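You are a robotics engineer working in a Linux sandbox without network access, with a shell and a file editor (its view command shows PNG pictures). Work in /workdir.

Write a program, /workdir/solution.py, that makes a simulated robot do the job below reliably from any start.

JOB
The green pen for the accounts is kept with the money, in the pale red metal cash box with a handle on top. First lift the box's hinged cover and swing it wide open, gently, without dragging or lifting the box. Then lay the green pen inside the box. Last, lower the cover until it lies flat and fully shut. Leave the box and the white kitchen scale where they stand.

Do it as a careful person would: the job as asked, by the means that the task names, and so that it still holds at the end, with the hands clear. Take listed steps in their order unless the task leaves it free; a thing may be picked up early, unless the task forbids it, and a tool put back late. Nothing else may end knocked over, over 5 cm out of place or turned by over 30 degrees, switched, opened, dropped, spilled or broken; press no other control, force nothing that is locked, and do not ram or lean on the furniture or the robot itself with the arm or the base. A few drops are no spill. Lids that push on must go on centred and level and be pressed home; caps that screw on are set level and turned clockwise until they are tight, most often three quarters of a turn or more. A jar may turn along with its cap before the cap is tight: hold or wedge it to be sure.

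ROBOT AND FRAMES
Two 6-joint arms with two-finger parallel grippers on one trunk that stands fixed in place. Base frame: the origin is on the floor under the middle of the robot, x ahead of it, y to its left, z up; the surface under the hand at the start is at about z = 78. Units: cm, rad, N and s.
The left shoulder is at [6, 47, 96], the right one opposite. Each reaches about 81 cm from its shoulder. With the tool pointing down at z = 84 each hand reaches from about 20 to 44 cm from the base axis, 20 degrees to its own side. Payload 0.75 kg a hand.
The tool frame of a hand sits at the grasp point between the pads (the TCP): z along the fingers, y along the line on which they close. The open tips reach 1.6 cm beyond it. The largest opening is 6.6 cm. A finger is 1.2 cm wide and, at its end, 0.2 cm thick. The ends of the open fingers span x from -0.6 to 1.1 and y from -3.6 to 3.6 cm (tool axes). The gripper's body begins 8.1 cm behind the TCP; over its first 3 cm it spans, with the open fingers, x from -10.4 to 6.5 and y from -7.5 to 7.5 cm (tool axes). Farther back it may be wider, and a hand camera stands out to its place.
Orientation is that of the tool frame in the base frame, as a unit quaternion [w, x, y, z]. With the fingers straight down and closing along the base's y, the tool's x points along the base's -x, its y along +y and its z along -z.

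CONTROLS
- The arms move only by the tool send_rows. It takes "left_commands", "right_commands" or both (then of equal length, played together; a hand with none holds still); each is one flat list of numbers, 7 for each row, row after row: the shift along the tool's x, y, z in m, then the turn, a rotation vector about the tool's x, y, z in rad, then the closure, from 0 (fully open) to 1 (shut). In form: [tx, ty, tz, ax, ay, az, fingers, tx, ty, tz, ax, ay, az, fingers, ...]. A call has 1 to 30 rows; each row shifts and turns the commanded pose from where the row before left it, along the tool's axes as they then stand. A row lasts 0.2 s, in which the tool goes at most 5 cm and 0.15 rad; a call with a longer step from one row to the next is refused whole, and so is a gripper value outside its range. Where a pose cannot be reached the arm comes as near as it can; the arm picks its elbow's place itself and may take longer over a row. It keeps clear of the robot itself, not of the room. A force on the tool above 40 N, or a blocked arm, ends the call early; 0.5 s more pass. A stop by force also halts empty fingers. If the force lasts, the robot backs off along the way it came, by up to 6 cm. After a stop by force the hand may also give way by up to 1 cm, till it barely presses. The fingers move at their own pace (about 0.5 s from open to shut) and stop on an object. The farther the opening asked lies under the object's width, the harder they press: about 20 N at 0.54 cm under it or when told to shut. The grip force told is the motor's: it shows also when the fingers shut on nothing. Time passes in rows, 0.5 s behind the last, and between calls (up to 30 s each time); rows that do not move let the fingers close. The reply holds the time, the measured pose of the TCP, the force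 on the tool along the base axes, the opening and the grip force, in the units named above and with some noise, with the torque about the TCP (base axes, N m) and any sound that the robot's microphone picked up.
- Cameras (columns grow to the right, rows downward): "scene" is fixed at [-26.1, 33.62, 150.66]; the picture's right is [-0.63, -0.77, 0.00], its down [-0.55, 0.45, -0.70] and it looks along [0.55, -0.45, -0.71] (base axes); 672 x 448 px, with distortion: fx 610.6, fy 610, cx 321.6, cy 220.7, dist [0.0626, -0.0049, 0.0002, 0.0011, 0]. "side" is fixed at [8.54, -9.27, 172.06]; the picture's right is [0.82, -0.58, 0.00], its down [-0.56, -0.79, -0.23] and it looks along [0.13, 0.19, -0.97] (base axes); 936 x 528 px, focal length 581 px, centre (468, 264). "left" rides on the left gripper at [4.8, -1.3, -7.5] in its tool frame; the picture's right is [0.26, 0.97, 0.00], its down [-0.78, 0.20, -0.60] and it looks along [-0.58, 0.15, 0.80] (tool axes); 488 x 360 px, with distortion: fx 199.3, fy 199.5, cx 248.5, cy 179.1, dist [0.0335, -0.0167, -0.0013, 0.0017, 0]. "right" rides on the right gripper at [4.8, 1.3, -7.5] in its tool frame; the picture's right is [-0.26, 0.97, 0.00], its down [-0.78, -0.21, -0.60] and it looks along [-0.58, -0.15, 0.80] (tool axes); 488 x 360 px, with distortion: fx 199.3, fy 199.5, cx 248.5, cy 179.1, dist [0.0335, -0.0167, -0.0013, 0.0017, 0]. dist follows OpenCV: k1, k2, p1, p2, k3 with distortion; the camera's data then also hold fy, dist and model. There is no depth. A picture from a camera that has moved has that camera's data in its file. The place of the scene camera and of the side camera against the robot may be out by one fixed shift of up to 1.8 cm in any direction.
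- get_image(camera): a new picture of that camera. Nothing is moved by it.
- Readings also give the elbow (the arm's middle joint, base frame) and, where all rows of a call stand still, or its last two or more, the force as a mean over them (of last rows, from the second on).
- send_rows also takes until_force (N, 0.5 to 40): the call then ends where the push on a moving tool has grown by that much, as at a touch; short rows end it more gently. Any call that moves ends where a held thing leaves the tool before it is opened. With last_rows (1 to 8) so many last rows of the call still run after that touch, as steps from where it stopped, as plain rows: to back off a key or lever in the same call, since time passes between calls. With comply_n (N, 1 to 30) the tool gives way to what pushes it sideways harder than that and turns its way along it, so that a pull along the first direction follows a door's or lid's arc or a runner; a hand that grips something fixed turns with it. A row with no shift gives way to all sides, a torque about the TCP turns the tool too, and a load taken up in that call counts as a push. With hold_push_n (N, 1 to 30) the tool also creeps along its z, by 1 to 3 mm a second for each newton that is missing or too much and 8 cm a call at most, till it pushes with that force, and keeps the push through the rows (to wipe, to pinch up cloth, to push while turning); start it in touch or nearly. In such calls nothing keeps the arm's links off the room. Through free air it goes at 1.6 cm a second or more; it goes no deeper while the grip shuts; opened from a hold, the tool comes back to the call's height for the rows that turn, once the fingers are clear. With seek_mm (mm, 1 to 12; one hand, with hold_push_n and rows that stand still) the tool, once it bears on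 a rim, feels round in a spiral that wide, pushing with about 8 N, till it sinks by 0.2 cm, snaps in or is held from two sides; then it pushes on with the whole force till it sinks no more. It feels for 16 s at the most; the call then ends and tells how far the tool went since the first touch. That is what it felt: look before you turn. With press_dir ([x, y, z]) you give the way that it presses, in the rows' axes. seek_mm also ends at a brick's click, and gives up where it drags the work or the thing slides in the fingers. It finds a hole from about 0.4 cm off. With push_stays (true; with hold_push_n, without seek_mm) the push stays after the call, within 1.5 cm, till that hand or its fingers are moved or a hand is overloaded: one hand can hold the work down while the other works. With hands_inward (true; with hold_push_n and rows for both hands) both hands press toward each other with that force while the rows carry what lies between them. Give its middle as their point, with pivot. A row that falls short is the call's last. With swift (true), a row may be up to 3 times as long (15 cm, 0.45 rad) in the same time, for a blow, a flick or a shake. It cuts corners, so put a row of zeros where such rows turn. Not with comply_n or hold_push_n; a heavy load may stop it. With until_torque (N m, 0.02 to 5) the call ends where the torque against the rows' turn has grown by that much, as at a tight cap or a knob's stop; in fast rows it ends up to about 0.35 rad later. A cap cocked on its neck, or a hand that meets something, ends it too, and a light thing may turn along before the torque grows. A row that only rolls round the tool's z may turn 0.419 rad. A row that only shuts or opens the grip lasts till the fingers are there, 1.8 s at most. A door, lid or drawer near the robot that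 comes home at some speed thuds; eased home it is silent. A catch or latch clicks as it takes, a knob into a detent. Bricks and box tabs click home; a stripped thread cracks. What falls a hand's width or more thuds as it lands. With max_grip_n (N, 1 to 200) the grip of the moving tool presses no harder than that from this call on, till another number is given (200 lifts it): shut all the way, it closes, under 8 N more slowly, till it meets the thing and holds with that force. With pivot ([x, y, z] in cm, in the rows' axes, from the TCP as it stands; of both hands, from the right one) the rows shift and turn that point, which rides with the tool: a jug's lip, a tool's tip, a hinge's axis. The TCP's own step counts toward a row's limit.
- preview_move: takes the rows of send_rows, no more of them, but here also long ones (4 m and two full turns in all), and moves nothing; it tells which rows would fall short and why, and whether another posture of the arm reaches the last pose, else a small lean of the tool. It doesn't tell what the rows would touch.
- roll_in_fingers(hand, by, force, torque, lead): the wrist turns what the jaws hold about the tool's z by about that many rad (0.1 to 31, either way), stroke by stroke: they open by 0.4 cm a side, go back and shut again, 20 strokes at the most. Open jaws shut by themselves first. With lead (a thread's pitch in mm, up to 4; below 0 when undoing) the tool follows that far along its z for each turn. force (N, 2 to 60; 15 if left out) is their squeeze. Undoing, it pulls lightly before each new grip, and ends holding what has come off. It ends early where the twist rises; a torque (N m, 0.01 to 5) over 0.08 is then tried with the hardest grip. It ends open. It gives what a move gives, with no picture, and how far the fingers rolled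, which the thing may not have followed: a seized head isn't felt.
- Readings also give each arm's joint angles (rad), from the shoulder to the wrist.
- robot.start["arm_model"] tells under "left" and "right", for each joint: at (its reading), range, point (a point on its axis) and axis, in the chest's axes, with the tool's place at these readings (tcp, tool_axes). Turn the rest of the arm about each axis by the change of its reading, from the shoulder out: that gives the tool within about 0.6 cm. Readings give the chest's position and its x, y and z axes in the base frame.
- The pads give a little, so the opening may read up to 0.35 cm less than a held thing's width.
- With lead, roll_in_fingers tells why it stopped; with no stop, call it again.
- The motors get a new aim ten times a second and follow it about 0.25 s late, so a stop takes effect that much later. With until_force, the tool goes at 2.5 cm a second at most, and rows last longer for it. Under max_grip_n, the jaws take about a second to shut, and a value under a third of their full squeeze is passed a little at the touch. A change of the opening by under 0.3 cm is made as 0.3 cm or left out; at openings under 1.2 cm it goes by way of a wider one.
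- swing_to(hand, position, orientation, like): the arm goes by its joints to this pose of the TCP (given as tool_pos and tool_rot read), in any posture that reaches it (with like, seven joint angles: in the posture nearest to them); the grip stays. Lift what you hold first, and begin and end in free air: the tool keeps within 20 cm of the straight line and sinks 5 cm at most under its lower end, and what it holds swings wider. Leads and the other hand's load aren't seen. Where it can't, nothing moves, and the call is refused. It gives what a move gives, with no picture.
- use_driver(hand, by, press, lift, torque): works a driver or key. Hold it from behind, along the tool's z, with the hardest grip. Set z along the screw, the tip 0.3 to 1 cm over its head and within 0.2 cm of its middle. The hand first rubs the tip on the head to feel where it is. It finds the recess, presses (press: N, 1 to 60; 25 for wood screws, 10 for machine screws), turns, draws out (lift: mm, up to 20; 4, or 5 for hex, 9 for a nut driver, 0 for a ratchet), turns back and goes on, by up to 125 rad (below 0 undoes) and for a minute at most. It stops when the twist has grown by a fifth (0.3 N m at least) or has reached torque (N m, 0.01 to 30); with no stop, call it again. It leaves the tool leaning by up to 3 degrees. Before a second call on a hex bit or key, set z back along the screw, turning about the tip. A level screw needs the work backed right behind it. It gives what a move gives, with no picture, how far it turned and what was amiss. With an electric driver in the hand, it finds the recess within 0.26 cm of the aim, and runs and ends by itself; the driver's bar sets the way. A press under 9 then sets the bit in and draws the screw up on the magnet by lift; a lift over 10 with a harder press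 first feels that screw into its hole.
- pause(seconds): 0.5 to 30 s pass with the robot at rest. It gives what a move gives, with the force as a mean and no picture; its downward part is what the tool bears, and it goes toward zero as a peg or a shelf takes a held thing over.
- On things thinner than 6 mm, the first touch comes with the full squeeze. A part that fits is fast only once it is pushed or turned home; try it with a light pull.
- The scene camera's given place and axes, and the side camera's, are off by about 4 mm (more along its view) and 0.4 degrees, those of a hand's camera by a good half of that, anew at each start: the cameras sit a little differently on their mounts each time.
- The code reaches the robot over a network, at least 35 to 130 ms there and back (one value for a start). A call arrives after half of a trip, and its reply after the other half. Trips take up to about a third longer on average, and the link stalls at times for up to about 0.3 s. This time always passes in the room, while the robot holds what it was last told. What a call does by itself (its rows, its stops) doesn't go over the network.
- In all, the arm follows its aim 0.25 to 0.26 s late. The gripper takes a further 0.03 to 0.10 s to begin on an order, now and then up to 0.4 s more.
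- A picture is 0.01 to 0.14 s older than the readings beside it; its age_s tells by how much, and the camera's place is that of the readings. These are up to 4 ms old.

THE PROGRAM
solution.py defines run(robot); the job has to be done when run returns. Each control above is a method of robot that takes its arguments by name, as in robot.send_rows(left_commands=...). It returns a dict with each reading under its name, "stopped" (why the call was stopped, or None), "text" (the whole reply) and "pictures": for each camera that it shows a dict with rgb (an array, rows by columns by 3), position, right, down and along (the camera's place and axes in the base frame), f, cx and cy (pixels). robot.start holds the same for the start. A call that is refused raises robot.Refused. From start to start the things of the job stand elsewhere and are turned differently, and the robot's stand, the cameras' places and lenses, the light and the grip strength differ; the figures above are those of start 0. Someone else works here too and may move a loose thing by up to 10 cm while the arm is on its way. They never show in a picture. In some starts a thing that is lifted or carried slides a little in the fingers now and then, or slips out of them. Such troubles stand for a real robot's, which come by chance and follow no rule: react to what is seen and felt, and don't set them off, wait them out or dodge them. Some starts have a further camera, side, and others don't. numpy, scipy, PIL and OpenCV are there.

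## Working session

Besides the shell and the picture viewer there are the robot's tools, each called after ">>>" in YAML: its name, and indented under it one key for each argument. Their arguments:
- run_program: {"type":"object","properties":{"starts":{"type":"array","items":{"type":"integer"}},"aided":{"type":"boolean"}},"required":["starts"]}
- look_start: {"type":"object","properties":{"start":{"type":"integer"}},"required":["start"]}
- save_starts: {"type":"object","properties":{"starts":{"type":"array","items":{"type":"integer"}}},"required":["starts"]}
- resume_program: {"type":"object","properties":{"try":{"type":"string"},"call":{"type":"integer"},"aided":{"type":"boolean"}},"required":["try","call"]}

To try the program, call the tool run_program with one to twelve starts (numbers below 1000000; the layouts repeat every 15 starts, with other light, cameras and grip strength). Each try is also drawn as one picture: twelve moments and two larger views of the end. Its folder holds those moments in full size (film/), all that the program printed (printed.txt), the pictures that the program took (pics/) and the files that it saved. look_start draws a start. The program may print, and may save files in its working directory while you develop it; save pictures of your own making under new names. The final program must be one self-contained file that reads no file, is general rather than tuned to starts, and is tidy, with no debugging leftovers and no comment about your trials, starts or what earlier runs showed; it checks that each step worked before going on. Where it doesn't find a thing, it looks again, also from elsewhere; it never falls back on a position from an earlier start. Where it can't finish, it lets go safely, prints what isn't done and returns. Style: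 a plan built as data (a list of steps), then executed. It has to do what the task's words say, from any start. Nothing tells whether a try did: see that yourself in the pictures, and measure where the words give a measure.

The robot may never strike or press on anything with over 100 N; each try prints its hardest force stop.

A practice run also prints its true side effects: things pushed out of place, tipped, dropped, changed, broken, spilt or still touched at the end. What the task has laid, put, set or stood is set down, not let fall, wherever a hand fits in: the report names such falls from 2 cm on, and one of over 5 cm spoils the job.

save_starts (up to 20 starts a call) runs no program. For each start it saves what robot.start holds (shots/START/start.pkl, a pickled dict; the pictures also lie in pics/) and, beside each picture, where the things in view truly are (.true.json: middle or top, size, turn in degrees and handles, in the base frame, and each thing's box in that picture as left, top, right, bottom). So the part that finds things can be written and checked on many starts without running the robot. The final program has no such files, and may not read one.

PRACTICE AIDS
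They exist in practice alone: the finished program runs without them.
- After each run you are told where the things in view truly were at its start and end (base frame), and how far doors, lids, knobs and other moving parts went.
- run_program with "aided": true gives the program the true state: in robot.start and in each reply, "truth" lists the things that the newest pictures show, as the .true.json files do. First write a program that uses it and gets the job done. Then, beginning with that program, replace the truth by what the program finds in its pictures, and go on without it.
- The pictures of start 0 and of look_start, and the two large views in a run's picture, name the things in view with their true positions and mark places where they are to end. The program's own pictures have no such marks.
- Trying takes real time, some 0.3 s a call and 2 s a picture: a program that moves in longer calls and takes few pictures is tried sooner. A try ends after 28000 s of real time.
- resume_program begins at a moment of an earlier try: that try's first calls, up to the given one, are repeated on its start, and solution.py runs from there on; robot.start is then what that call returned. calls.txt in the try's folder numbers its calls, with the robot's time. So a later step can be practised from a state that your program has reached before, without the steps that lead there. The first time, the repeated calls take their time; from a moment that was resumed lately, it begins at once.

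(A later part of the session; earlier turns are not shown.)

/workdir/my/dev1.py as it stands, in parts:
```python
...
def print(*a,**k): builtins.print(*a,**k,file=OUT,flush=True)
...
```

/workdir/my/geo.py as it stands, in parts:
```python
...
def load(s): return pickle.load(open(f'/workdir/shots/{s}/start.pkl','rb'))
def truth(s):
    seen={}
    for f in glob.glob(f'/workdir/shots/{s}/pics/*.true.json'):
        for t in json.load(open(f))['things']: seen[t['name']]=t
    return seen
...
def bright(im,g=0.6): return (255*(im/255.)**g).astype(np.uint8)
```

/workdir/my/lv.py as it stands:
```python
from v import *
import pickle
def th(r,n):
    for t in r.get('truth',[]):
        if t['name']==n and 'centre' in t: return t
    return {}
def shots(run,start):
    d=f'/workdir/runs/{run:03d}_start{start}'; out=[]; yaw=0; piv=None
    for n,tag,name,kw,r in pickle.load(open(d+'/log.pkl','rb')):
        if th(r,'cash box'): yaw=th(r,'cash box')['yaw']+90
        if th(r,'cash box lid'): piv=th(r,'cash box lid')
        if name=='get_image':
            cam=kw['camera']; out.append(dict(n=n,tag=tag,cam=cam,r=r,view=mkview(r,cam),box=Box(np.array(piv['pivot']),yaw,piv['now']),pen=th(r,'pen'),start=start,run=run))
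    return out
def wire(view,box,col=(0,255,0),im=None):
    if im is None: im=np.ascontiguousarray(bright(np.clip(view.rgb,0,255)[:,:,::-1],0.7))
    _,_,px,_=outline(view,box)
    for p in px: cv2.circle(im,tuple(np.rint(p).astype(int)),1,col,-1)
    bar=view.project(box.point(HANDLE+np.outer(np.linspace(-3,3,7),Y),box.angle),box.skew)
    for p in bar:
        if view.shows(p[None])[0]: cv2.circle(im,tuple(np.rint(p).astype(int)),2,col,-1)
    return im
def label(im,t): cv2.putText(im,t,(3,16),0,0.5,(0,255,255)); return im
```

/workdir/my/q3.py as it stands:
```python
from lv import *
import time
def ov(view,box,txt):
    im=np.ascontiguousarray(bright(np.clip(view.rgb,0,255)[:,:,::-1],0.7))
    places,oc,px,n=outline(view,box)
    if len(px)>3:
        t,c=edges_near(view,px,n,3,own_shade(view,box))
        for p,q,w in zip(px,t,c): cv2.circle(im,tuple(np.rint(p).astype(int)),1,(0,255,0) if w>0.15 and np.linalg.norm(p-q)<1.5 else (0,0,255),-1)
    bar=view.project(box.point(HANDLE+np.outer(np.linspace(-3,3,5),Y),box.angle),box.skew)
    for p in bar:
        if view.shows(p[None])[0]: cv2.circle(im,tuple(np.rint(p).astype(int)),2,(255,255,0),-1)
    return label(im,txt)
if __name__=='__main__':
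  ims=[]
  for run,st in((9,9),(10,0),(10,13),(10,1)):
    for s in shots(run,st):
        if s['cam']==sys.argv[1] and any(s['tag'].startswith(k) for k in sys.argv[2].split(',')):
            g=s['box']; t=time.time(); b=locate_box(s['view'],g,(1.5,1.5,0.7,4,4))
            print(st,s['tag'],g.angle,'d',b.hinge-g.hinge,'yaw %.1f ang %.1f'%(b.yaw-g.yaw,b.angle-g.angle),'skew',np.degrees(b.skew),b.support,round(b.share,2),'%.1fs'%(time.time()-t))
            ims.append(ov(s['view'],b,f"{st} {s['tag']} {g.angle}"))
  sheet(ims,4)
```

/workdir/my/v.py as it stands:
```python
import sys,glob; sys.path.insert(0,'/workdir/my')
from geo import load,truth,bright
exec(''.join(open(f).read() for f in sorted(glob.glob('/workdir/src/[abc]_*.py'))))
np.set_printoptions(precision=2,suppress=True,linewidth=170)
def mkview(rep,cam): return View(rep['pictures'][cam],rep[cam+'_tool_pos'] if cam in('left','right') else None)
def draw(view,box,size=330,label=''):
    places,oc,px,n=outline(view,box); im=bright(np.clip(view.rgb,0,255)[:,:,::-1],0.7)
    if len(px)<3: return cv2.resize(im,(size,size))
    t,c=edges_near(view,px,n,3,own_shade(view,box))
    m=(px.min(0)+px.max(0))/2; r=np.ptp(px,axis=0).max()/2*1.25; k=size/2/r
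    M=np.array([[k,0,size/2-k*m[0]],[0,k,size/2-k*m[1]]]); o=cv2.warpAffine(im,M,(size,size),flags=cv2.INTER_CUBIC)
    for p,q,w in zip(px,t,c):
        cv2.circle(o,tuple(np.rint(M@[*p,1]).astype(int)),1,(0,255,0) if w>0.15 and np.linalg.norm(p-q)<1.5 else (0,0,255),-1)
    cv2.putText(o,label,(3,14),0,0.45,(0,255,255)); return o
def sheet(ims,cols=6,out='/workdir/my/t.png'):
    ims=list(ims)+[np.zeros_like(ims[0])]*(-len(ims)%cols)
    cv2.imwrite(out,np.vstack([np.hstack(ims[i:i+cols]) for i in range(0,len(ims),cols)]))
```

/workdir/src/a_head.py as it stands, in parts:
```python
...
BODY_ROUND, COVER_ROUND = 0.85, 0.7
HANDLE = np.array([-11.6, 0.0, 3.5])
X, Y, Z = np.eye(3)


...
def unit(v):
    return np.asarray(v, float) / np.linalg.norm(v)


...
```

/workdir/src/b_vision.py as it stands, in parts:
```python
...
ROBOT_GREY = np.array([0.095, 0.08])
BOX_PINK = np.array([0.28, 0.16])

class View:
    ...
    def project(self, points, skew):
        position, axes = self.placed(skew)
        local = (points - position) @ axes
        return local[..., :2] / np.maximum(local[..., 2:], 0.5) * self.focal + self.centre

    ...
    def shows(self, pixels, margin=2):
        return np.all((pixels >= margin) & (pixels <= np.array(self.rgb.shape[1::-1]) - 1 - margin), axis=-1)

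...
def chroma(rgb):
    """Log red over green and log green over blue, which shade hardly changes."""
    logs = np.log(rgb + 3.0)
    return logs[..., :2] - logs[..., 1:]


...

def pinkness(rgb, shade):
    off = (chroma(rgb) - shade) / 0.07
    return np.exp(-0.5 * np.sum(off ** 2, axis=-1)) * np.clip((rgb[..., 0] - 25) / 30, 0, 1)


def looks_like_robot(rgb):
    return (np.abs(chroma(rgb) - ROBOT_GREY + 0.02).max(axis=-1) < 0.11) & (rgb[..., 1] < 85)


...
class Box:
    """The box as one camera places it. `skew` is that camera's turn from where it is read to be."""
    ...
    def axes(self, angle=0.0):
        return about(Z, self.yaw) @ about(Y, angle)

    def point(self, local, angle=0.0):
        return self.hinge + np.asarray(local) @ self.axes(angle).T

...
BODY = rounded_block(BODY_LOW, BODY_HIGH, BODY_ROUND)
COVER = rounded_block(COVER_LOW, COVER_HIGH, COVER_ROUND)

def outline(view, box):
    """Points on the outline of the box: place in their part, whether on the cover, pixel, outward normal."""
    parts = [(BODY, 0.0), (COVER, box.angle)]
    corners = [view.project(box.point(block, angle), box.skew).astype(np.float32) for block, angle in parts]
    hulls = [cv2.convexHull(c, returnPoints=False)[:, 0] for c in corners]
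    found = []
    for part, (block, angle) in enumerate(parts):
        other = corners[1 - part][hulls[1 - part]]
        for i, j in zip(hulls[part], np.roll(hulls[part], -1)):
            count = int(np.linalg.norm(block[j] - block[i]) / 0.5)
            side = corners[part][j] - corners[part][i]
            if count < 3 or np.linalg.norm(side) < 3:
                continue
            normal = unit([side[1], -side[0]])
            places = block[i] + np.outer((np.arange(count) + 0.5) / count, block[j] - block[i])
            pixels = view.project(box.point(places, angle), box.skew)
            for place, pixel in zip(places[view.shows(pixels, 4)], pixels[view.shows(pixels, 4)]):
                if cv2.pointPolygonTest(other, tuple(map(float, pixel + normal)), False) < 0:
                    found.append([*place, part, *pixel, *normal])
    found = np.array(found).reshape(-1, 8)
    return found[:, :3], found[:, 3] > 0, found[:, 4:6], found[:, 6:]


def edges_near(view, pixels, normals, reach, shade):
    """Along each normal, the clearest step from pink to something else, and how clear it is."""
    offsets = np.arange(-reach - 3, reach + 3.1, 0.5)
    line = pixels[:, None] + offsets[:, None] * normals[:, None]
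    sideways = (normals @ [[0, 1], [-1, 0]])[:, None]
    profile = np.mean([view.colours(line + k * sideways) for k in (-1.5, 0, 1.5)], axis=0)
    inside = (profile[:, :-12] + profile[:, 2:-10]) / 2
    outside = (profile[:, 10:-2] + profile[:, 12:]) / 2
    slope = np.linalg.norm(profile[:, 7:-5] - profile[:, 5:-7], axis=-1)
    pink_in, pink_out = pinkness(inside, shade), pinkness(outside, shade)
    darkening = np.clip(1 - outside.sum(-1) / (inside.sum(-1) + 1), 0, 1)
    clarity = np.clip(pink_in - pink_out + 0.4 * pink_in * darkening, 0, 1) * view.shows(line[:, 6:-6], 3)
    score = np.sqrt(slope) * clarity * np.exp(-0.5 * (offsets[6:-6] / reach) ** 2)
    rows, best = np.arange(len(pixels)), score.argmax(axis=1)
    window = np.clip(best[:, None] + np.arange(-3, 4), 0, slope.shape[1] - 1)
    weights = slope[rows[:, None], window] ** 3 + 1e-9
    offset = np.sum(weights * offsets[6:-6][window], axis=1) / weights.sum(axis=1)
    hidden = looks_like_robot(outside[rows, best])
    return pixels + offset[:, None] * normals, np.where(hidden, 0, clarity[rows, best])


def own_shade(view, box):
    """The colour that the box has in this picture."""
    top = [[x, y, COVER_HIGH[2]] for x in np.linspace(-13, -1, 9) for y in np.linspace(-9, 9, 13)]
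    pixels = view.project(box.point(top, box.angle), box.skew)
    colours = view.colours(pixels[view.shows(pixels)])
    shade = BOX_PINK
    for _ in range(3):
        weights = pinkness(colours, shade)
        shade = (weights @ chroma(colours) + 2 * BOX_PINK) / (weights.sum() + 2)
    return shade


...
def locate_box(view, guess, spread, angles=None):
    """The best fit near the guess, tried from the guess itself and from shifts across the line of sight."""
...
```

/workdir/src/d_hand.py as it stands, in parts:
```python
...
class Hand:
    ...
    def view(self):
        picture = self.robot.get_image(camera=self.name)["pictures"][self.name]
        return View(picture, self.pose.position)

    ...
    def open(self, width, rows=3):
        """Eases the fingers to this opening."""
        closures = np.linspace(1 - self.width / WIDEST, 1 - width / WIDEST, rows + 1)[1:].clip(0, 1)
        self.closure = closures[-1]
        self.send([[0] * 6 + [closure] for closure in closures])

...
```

View /workdir/my/t.png

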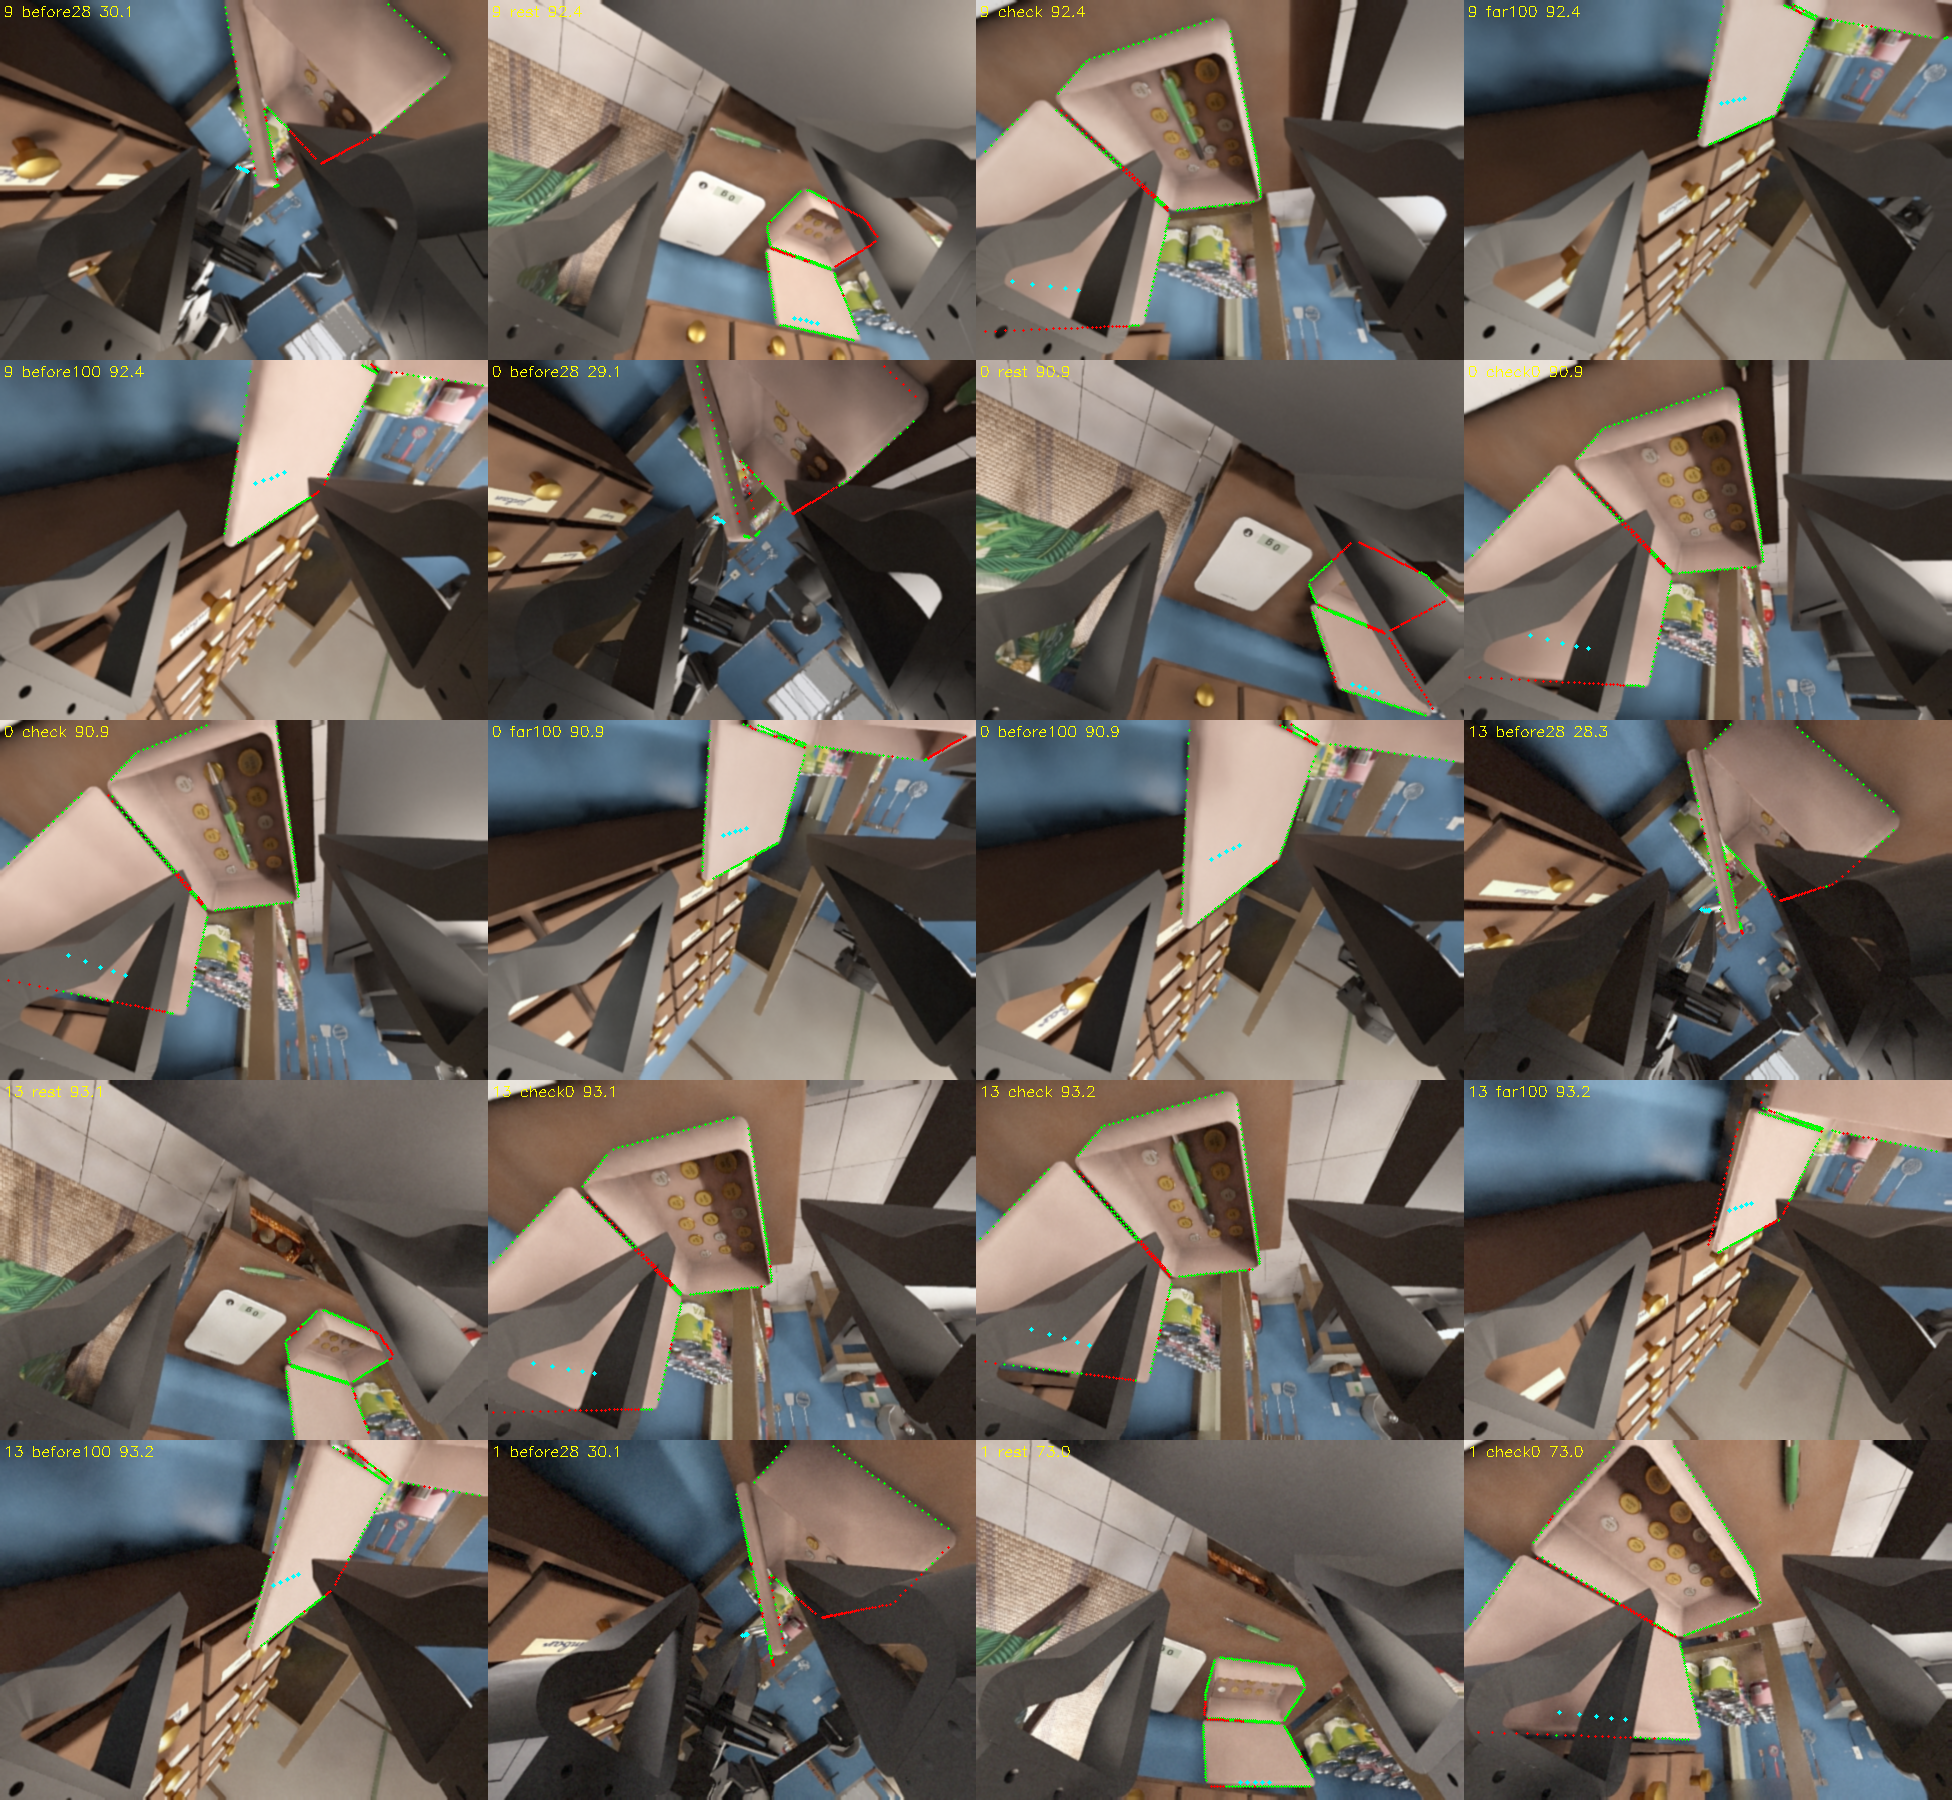

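```bash
cd /workdir/my; cat > q4.py <<'E'
from lv import *
for run,st,tag,row in((9,9,'near28',110),(10,0,'near21',110),(9,9,'far28',100)):
  for s in shots(run,st):
    if s['tag']==tag and s['cam']=='left':
        v=s['view']; print(st,tag,own_shade(v,s['box']))
        for x in range(130,330,4 if tag[0]=='n' else 5): print(x,v.rgb[row,x].round().astype(int),chroma(v.rgb[row,x]),end=' | ')
        print()
E
python3 q4.py | sed 's/  */ /g'
```

```text
9 near28 [0.34 0.18]
130 [64 42 31] [0.41 0.28] | 134 [62 40 30] [0.41 0.27] | 138 [58 38 27] [0.39 0.33] | 142 [165 138 125] [0.18 0.1 ] | 146 [101 75 64] [0.28 0.15] | 150 [15 6 5] [0.64 0.21] | 154 [16 6 5] [0.67 0.18] | 158 [16 8 7] [0.5 0.15] | 162 [17 5 2] [0.89 0.46] | 166 [43 20 9] [0.7 0.62] | 170 [42 20 9] [0.68 0.65] | 174 [19 6 3] [0.92 0.43] | 178 [105 84 79] [0.21 0.06] | 182 [193 157 140] [0.2 0.11] | 186 [184 147 131] [0.22 0.12] | 190 [150 114 98] [0.26 0.15] | 194 [86 59 48] [0.36 0.2 ] | 198 [71 50 40] [0.33 0.21] | 202 [67 47 37] [0.34 0.21] | 206 [62 42 33] [0.38 0.22] | 210 [64 44 35] [0.35 0.21] | 214 [61 42 35] [0.35 0.19] | 218 [60 43 35] [0.31 0.19] | 222 [59 40 33] [0.37 0.17] | 226 [59 39 32] [0.39 0.18] | 230 [60 40 33] [0.38 0.18] | 234 [58 41 33] [0.32 0.2 ] | 238 [55 38 31] [0.35 0.19] | 242 [56 39 32] [0.32 0.2 ] | 246 [60 43 32] [0.32 0.26] | 250 [210 214 214] [-0.02 0. ] | 254 [130 122 110] [0.06 0.1 ] | 258 [152 138 122] [0.09 0.12] | 262 [56 37 29] [0.38 0.24] | 266 [54 36 30] [0.38 0.17] | 270 [55 38 33] [0.34 0.15] | 274 [54 39 32] [0.29 0.18] | 278 [52 37 31] [0.33 0.16] | 282 [53 36 32] [0.37 0.09] | 286 [50 36 30] [0.32 0.15] | 290 [36 26 22] [0.31 0.14] | 294 [14 10 7] [0.28 0.25] | 298 [17 11 9] [0.33 0.18] | 302 [35 22 15] [0.41 0.35] | 306 [48 32 22] [0.37 0.33] | 310 [51 32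 22] [0.42 0.36] | 314 [51 31 22] [0.46 0.31] | 318 [52 32 22] [0.45 0.33] | 322 [52 33 21] [0.44 0.4 ] | 326 [57 37 26] [0.41 0.32] | 
0 near21 [0.33 0.19]
130 [125 114 107] [0.09 0.06] | 134 [12 5 4] [0.68 0.13] | 138 [15 7 4] [0.62 0.29] | 142 [19 9 6] [0.61 0.26] | 146 [17 8 6] [0.56 0.19] | 150 [16 9 6] [0.51 0.25] | 154 [13 6 4] [0.57 0.28] | 158 [10 4 3] [0.53 0.25] | 162 [131 107 96] [0.2 0.11] | 166 [184 149 134] [0.2 0.1] | 170 [76 57 48] [0.28 0.15] | 174 [8 4 3] [0.44 0.13] | 178 [6 4 3] [0.22 0.24] | 182 [4 3 2] [0.17 0.2 ] | 186 [6 4 3] [0.14 0.14] | 190 [17 9 8] [0.46 0.16] | 194 [198 163 145] [0.19 0.11] | 198 [188 152 135] [0.21 0.11] | 202 [188 150 132] [0.22 0.13] | 206 [115 83 71] [0.31 0.16] | 210 [97 70 59] [0.31 0.18] | 214 [96 70 59] [0.3 0.17] | 218 [90 65 53] [0.32 0.19] | 222 [85 61 51] [0.32 0.17] | 226 [83 61 50] [0.3 0.18] | 230 [86 62 51] [0.31 0.18] | 234 [89 64 53] [0.32 0.18] | 238 [88 63 51] [0.33 0.19] | 242 [92 66 54] [0.32 0.18] | 246 [93 67 56] [0.31 0.18] | 250 [92 66 54] [0.31 0.19] | 254 [107 89 78] [0.18 0.12] | 258 [253 246 242] [0.03 0.02] | 262 [141 128 114] [0.1 0.12] | 266 [177 164 154] [0.07 0.06] | 270 [78 55 44] [0.33 0.22] | 274 [69 48 38] [0.35 0.22] | 278 [55 35 27] [0.4 0.24] | 282 [68 47 37] [0.36 0.23] | 286 [79 55 44] [0.35 0.2 ] | 290 [89 63 51] [0.32 0.2 ] | 294 [93 66 54] [0.33 0.19] | 298 [95 68 56] [0.32 0.18] | 302 [95 68 56] [0.31 0.19] | 306 [89 66 57] [0.29 0.15] | 310 [31 19 13] [0.46 0.29] | 314 [46 27 19] [0.48 0.32] | 318 [54 34 23] [0.44 0.34] | 322 [52 32 23] [0.44 0.3 ] | 326 [55 33 23] [0.46 0.33] | 
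9 far28 [0.36 0.2 ]
130 [49 28 18] [0.53 0.38] | 135 [64 39 25] [0.48 0.42] | 140 [66 39 26] [0.49 0.38] | 145 [65 39 25] [0.48 0.4 ] | 150 [62 37 25] [0.48 0.37] | 155 [63 39 26] [0.45 0.37] | 160 [58 37 25] [0.42 0.37] | 165 [54 34 24] [0.42 0.31] | 170 [161 130 116] [0.21 0.11] | 175 [131 106 94] [0.21 0.11] | 180 [12 5 3] [0.66 0.25] | 185 [13 6 4] [0.61 0.14] | 190 [19 11 6] [0.46 0.36] | 195 [16 6 2] [0.76 0.51] | 200 [23 11 7] [0.59 0.41] | 205 [181 149 133] [0.19 0.11] | 210 [128 97 81] [0.27 0.17] | 215 [69 46 35] [0.39 0.25] | 220 [64 41 32] [0.42 0.23] | 225 [58 40 32] [0.37 0.18] | 230 [57 39 31] [0.36 0.2 ] | 235 [60 42 35] [0.34 0.17] | 240 [59 42 32] [0.33 0.26] | 245 [212 215 219] [-0.01 -0.01] | 250 [125 112 108] [0.1 0.04] | 255 [54 36 29] [0.39 0.19] | 260 [53 38 31] [0.3 0.2] | 265 [49 33 27] [0.37 0.19] | 270 [45 33 27] [0.31 0.18] | 275 [35 25 22] [0.31 0.12] | 280 [12 8 6] [0.32 0.21] | 285 [12 7 3] [0.42 0.42] | 290 [33 21 14] [0.39 0.37] | 295 [46 29 17] [0.43 0.43] | 300 [47 27 17] [0.49 0.4 ] | 305 [54 34 24] [0.42 0.31] | 310 [57 37 27] [0.42 0.27] | 315 [55 36 26] [0.39 0.31] | 320 [43 37 36] [0.15 0.02] | 325 [30 44 58] [-0.35 -0.26] | 
```

```bash
cd /workdir/my; cat > q5.py <<'E'
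from lv import *
def mask(view,box,er=3):
    m=np.zeros(view.rgb.shape[:2],np.uint8)
    for blk,a in((BODY,0),(COVER,box.angle)):
        cv2.fillConvexPoly(m,cv2.convexHull(view.project(box.point(blk,a),box.skew).astype(np.int32)),1)
    return cv2.erode(m,np.ones((2*er+1,2*er+1),np.uint8))>0
bins=[30,50,70,100,130,160,190,220,256]
def stat(v,m,name):
    px=v.rgb[m]; c=chroma(px); ok=(c[:,0]>0.1)&(c[:,1]<0.33)&~looks_like_robot(px); px=px[ok]; c=c[ok]; o=''
    for a,b in zip(bins,bins[1:]):
        k=(px[:,0]>=a)&(px[:,0]<b)
        o+=(' %.2f/%.2f'%tuple(np.median(c[k],axis=0)) if k.sum()>60 else '     -    ')
    print('%-18s'%name,o)
print(' '*18,*['%9d'%b for b in bins[:-1]])
for run,st in((9,9),(10,0),(10,13),(10,1)):
    for s in shots(run,st):
        if s['cam'] in('left','right') and s['tag'] in('far0','far28','far21','before28','check','check0','before100'):
            b=locate_box(s['view'],s['box'],(1.5,1.5,0.7,4,4)); stat(s['view'],mask(s['view'],b),f"{st} {s['tag']}")
for st in range(0,60,5):
    v=mkview(load(st),'scene'); g=Box(np.array(truth(st)['cash box lid']['pivot'])); b=locate_box(v,g,(1.5,1,0.7,0.1,0.4)); stat(v,mask(v,b,2),f'{st} scene {b.share:.2f}')
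E
python3 q5.py
```

```text
                          30        50        70       100       130       160       190       220
9 far0                  -         -     0.32/0.22 0.30/0.17 0.28/0.16 0.23/0.14 0.20/0.12     -    
9 before28          0.28/0.19 0.32/0.18 0.30/0.16 0.28/0.17 0.27/0.16 0.23/0.16 0.21/0.13     -    
9 check             0.51/0.28 0.35/0.22 0.31/0.16 0.28/0.14 0.23/0.14 0.20/0.12 0.16/0.11 0.12/0.07
9 before100             -     0.33/0.17     -     0.28/0.14 0.26/0.14 0.25/0.14 0.22/0.12 0.15/0.10
9 far28             0.36/0.18 0.37/0.20 0.37/0.23 0.22/0.14 0.24/0.14 0.21/0.12     -         -    
0 far0                  -         -     0.26/0.14 0.28/0.16 0.27/0.15 0.24/0.14 0.21/0.12     -    
0 before28          0.39/0.22 0.32/0.16 0.28/0.14 0.27/0.14 0.23/0.13     -         -         -    
0 check0            0.52/0.27 0.49/0.27 0.27/0.16 0.28/0.15 0.26/0.15 0.23/0.13 0.20/0.12     -    
0 check             0.49/0.27 0.33/0.20 0.32/0.18 0.29/0.15 0.26/0.15 0.23/0.13 0.20/0.12 0.18/0.11
0 before100             -         -     0.29/0.15 0.28/0.15 0.25/0.14 0.24/0.13 0.16/0.11     -    
0 far21             0.40/0.23 0.38/0.22 0.33/0.19 0.30/0.17 0.23/0.13 0.22/0.12 0.20/0.11     -    
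13 far0                 -         -     0.33/0.19 0.31/0.17 0.27/0.16 0.22/0.13     -         -    
13 before28         0.24/0.14 0.32/0.16 0.30/0.15 0.28/0.14 0.25/0.14 0.22/0.14     -         -    
13 check0           0.56/0.27 0.50/0.26 0.25/0.15 0.29/0.16 0.26/0.15 0.23/0.14 0.20/0.12     -    
13 check            0.52/0.27 0.25/0.15 0.32/0.18 0.30/0.16 0.25/0.15 0.22/0.13 0.18/0.12     -    
13 before100        0.33/0.17 0.32/0.20     -     0.31/0.16 0.28/0.17 0.26/0.15 0.15/0.11 0.14/0.10
1 far0                  -     0.34/0.18 0.32/0.18 0.29/0.17 0.23/0.15 0.22/0.14     -         -    
1 before28          0.21/0.12 0.32/0.14 0.31/0.15 0.30/0.16 0.28/0.17 0.26/0.17     -         -    
1 check0            0.54/0.25 0.48/0.23 0.33/0.14 0.31/0.16 0.28/0.15 0.24/0.13 0.20/0.12 0.15/0.11
0 scene 0.85        0.39/0.26 0.32/0.19 0.28/0.17 0.29/0.17 0.26/0.16 0.22/0.14     -         -    
5 scene 0.93        0.26/0.20     -     0.29/0.16 0.29/0.16 0.27/0.15 0.23/0.14     -         -    
10 scene 1.00           -     0.32/0.15 0.31/0.16 0.29/0.16     -         -         -         -    
15 scene 0.81       0.38/0.24 0.33/0.20 0.27/0.14 0.29/0.15 0.26/0.14 0.21/0.13     -         -    
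20 scene 0.98           -     0.31/0.15 0.31/0.16 0.30/0.18 0.26/0.15     -         -         -    
25 scene 0.95       0.28/0.23 0.29/0.18 0.29/0.17 0.28/0.17 0.27/0.16     -         -         -    
30 scene 0.77       0.40/0.22 0.34/0.18 0.35/0.21 0.33/0.21 0.31/0.19     -         -         -    
35 scene 0.98           -         -     0.29/0.16 0.29/0.15 0.27/0.14 0.23/0.14 0.22/0.13     -    
40 scene 0.99           -         -     0.27/0.14 0.27/0.14 0.25/0.14 0.24/0.13 0.23/0.12     -    
45 scene 0.62           -     0.33/0.18 0.32/0.17 0.29/0.17 0.27/0.16     -         -         -    
50 scene 0.99           -         -     0.32/0.15 0.31/0.17 0.30/0.19 0.27/0.18 0.25/0.15     -    
55 scene 0.99           -         -     0.30/0.16 0.29/0.14 0.27/0.14     -         -         -    
```

```bash
cd /workdir; python3 - <<'E'
s=open('src/b_vision.py').read()
s=s.replace('''BOX_PINK = np.array([0.28, 0.16])''','''BOX_PINK = np.array([0.335, 0.185])''')
s=s.replace('''def pinkness(rgb, shade):
    off = (chroma(rgb) - shade) / 0.07
''','''def vividness(rgb):
    """How much of its chroma a colour keeps: the cameras bleach what is bright."""
    return 1 - 0.64 * (rgb[..., :1] / 255) ** 2


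def pinkness(rgb, shade):
    off = (chroma(rgb) - shade * vividness(rgb)) / 0.06
''')
s=s.replace('''        shade = (weights @ chroma(colours) + 2 * BOX_PINK) / (weights.sum() + 2)''','''        shade = (weights @ (chroma(colours) / vividness(colours)) + 5 * BOX_PINK) / (weights.sum() + 5)''')
old=s[s.index('def outline'):s.index('def edges_near')]
new='''def outline(view, box):
    """Points where the box's pink ends: place in their part, whether on the cover, pixel, normal away from it."""
    parts = [(BODY, 0.0), (COVER, box.angle)]
    corners = [view.project(box.point(block, angle), box.skew).astype(np.float32) for block, angle in parts]
    hulls = [cv2.convexHull(c, returnPoints=False)[:, 0] for c in corners]
    found = []

    def add(start, stop, part, spacing, wanted):
        count = int(np.linalg.norm(stop - start) / spacing)
        places = start + np.outer((np.arange(count) + 0.5) / max(count, 1), stop - start)
        pixels = view.project(box.point(places, parts[part][1]), box.skew)
        if count >= 3 and np.linalg.norm(pixels[-1] - pixels[0]) > 3:
            normal = unit((pixels[-1] - pixels[0]) @ [[0, -1], [1, 0]])
            found.extend([*place, part, *pixel, *normal] for place, pixel in zip(places, pixels)
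                         if view.shows(pixel, 4) and wanted(pixel + normal))

    def depth_in(part, pixel):
        return cv2.pointPolygonTest(corners[part][hulls[part]], tuple(map(float, pixel)), True)

    for part, (block, _) in enumerate(parts):
        for i, j in zip(hulls[part], np.roll(hulls[part], -1)):
            add(block[i], block[j], part, 0.5, lambda pixel: depth_in(1 - part, pixel) < 0)
    sight = HANDLE - (view.position - box.hinge) @ box.axes(box.angle)
    if sight[2] < 0 and view.focal[0] * BAR_RADIUS / np.linalg.norm(sight) > 2.5:
        for along in (Y, -Y):
            flank = HANDLE + BAR_RADIUS * unit(np.cross(sight, along))
            add(flank - BAR_REACH * along, flank + BAR_REACH * along, 1, 0.2, lambda pixel: depth_in(1, pixel) > 6)
    found = np.array(found).reshape(-1, 8)
    return found[:, :3], found[:, 3] > 0, found[:, 4:6], found[:, 6:]


'''
s=s.replace(old,new)
open('src/b_vision.py','w').write(s)
s=open('src/a_head.py').read()
s=s.replace('''HANDLE = np.array([-11.6, 0.0, 3.5])
''','''HANDLE = np.array([-11.6, 0.0, 3.5])
BAR_RADIUS, BAR_REACH = 0.38, 2.0
''')
open('src/a_head.py','w').write(s)
E
cd my;  python3 q3.py right before,far,check,rest; python3 q3.py left far,near,final; python3 - <<'E'
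import cv2
im=cv2.imread('/workdir/my/t.png'); cv2.imwrite('/workdir/my/t.png',im[:720])
E
```

```text
9 before28 30.1 d [ 0.09  0.21 -0.18] yaw 0.0 ang -1.3 skew [ 1.18 -1.8  -1.16] 107 0.84 0.1s
9 rest 92.4 d [3.23 0.44 0.92] yaw 0.4 ang -4.8 skew [ 2.34 -3.66  0.42] 191 0.88 0.2s
9 check 92.4 d [ 0.64 -0.18 -0.17] yaw 0.0 ang 0.7 skew [3.17 0.23 0.08] 163 0.8 0.2s
9 far100 92.4 d [ 0.12  1.13 -0.6 ] yaw 0.0 ang 0.6 skew [ 0.91 -1.03 -1.83] 141 0.93 0.1s
9 before100 92.4 d [ 0.04  1.07 -0.58] yaw 0.0 ang 0.4 skew [ 1.31 -1.05 -1.72] 103 0.88 0.1s
0 before28 29.1 d [ 0.47 -1.12  0.4 ] yaw 0.0 ang -0.3 skew [0.43 1.82 2.15] 95 0.71 0.1s
0 rest 90.9 d [ 1.04 -0.18 -0.23] yaw 0.3 ang -1.4 skew [-2.72 -2.08 -4.78] 143 0.84 0.2s
0 check0 90.9 d [-0.27 -0.04  0.74] yaw 0.1 ang 0.3 skew [-0.32 -1.37 -2.22] 189 0.86 0.2s
0 check 90.9 d [-0.33 -0.34  0.7 ] yaw 0.1 ang -0.2 skew [-0.64 -1.4  -2.25] 196 0.94 0.2s
0 far100 90.9 d [ 0.54 -0.71  0.21] yaw -0.0 ang 0.2 skew [1.04 2.45 2.53] 194 0.94 0.2s
0 before100 90.9 d [ 0.62 -0.77  0.07] yaw -0.0 ang -0.2 skew [0.46 2.23 2.17] 131 0.9 0.1s
13 before28 28.3 d [-1.73  0.98  0.77] yaw -0.1 ang 1.2 skew [-2.11  1.73 -1.64] 122 0.74 0.1s
13 rest 93.1 d [-0.56  0.83  1.12] yaw -0.2 ang 1.7 skew [0.79 3.55 1.92] 191 0.96 0.2s
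13 check0 93.1 d [-0.04  0.8   0.59] yaw -0.1 ang 0.8 skew [0.56 2.44 1.36] 175 0.89 0.2s
13 check 93.2 d [0.31 0.87 0.69] yaw -0.1 ang -0.6 skew [0.5  1.23 1.22] 192 0.91 0.2s
13 far100 93.2 d [-1.82  1.6   0.68] yaw -0.1 ang 0.3 skew [-1.84  0.22 -3.1 ] 162 0.92 0.1s
13 before100 93.2 d [-1.97  1.54  0.4 ] yaw -0.0 ang 0.1 skew [-2.15  0.83 -2.82] 140 0.82 0.1s
1 before28 30.1 d [-2.43  1.36 -0.36] yaw 0.0 ang 0.2 skew [-0.02  1.28 -6.6 ] 64 0.73 0.1s
1 rest 73.0 d [ 0.73  0.24 -0.16] yaw 0.0 ang -0.6 skew [3.2  5.22 0.2 ] 249 0.94 0.2s
1 check0 73.0 d [ 0.17  0.21 -0.44] yaw 0.0 ang -0.9 skew [ 3.84  2.85 -1.56] 175 0.83 0.2s
9 far0 -0.0 d [-0.31  0.55 -0.09] yaw -0.0 ang 1.5 skew [-0.12  1.59  0.22] 161 1.0 0.1s
9 near0 -0.0 d [0.02 0.25 0.19] yaw -0.0 ang -0.1 skew [-0.95  0.52  0.  ] 114 0.84 0.1s
9 far28 27.5 d [0.16 0.35 0.25] yaw -0.0 ang -0.3 skew [-0.81 -0.01  0.03] 129 0.87 0.1s
9 near28 27.4 d [1.03 0.15 0.47] yaw -0.0 ang -3.7 skew [-0.36 -3.07 -0.01] 104 0.76 0.1s
9 final -0.0 d [0.27 0.17 0.38] yaw -0.0 ang -1.0 skew [-0.96 -0.32 -0.07] 113 0.86 0.1s
0 far0 -0.0 d [ 0.11  0.63 -0.5 ] yaw -0.0 ang 1.8 skew [ 0.59  2.96 -0.75] 162 1.0 0.1s
0 near0 -0.0 d [ 0.54  0.45 -0.01] yaw 0.0 ang -1.1 skew [-0.41  0.38 -0.75] 120 0.91 0.1s
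0 far21 20.9 d [ 0.64  0.44 -0.12] yaw 0.0 ang 0.0 skew [-0.09  1.45 -1.36] 154 0.95 0.1s
0 near21 20.7 d [1.47 0.05 0.4 ] yaw 0.0 ang -4.3 skew [-0.59 -2.68 -1.55] 119 0.96 0.1s
0 final -0.0 d [0.59 0.62 0.23] yaw -0.0 ang -0.6 skew [ 0.26  0.78 -0.97] 151 0.99 0.1s
13 far0 -0.0 d [-0.06  0.48 -0.34] yaw -0.1 ang 1.9 skew [-0.89  0.21  0.88] 156 0.99 0.1s
13 near0 -0.0 d [ 0.45  0.48 -0.01] yaw -0.0 ang 0.2 skew [-1.33 -0.8   0.43] 110 0.83 0.1s
13 far100 100.0 d [ 1.24  0.46 -0.27] yaw -0.1 ang -2.0 skew [-0.31 -3.46  1.41] 128 0.85 0.1s
1 far0 -0.0 d [ 1.11  1.41 -0.35] yaw 0.0 ang -1.0 skew [-0.84 -4.99 -3.85] 133 0.99 0.1s
1 near0 -0.0 d [ 0.98  1.57 -0.47] yaw 0.0 ang -0.5 skew [-0.84 -4.39 -4.08] 124 0.99 0.1s
```

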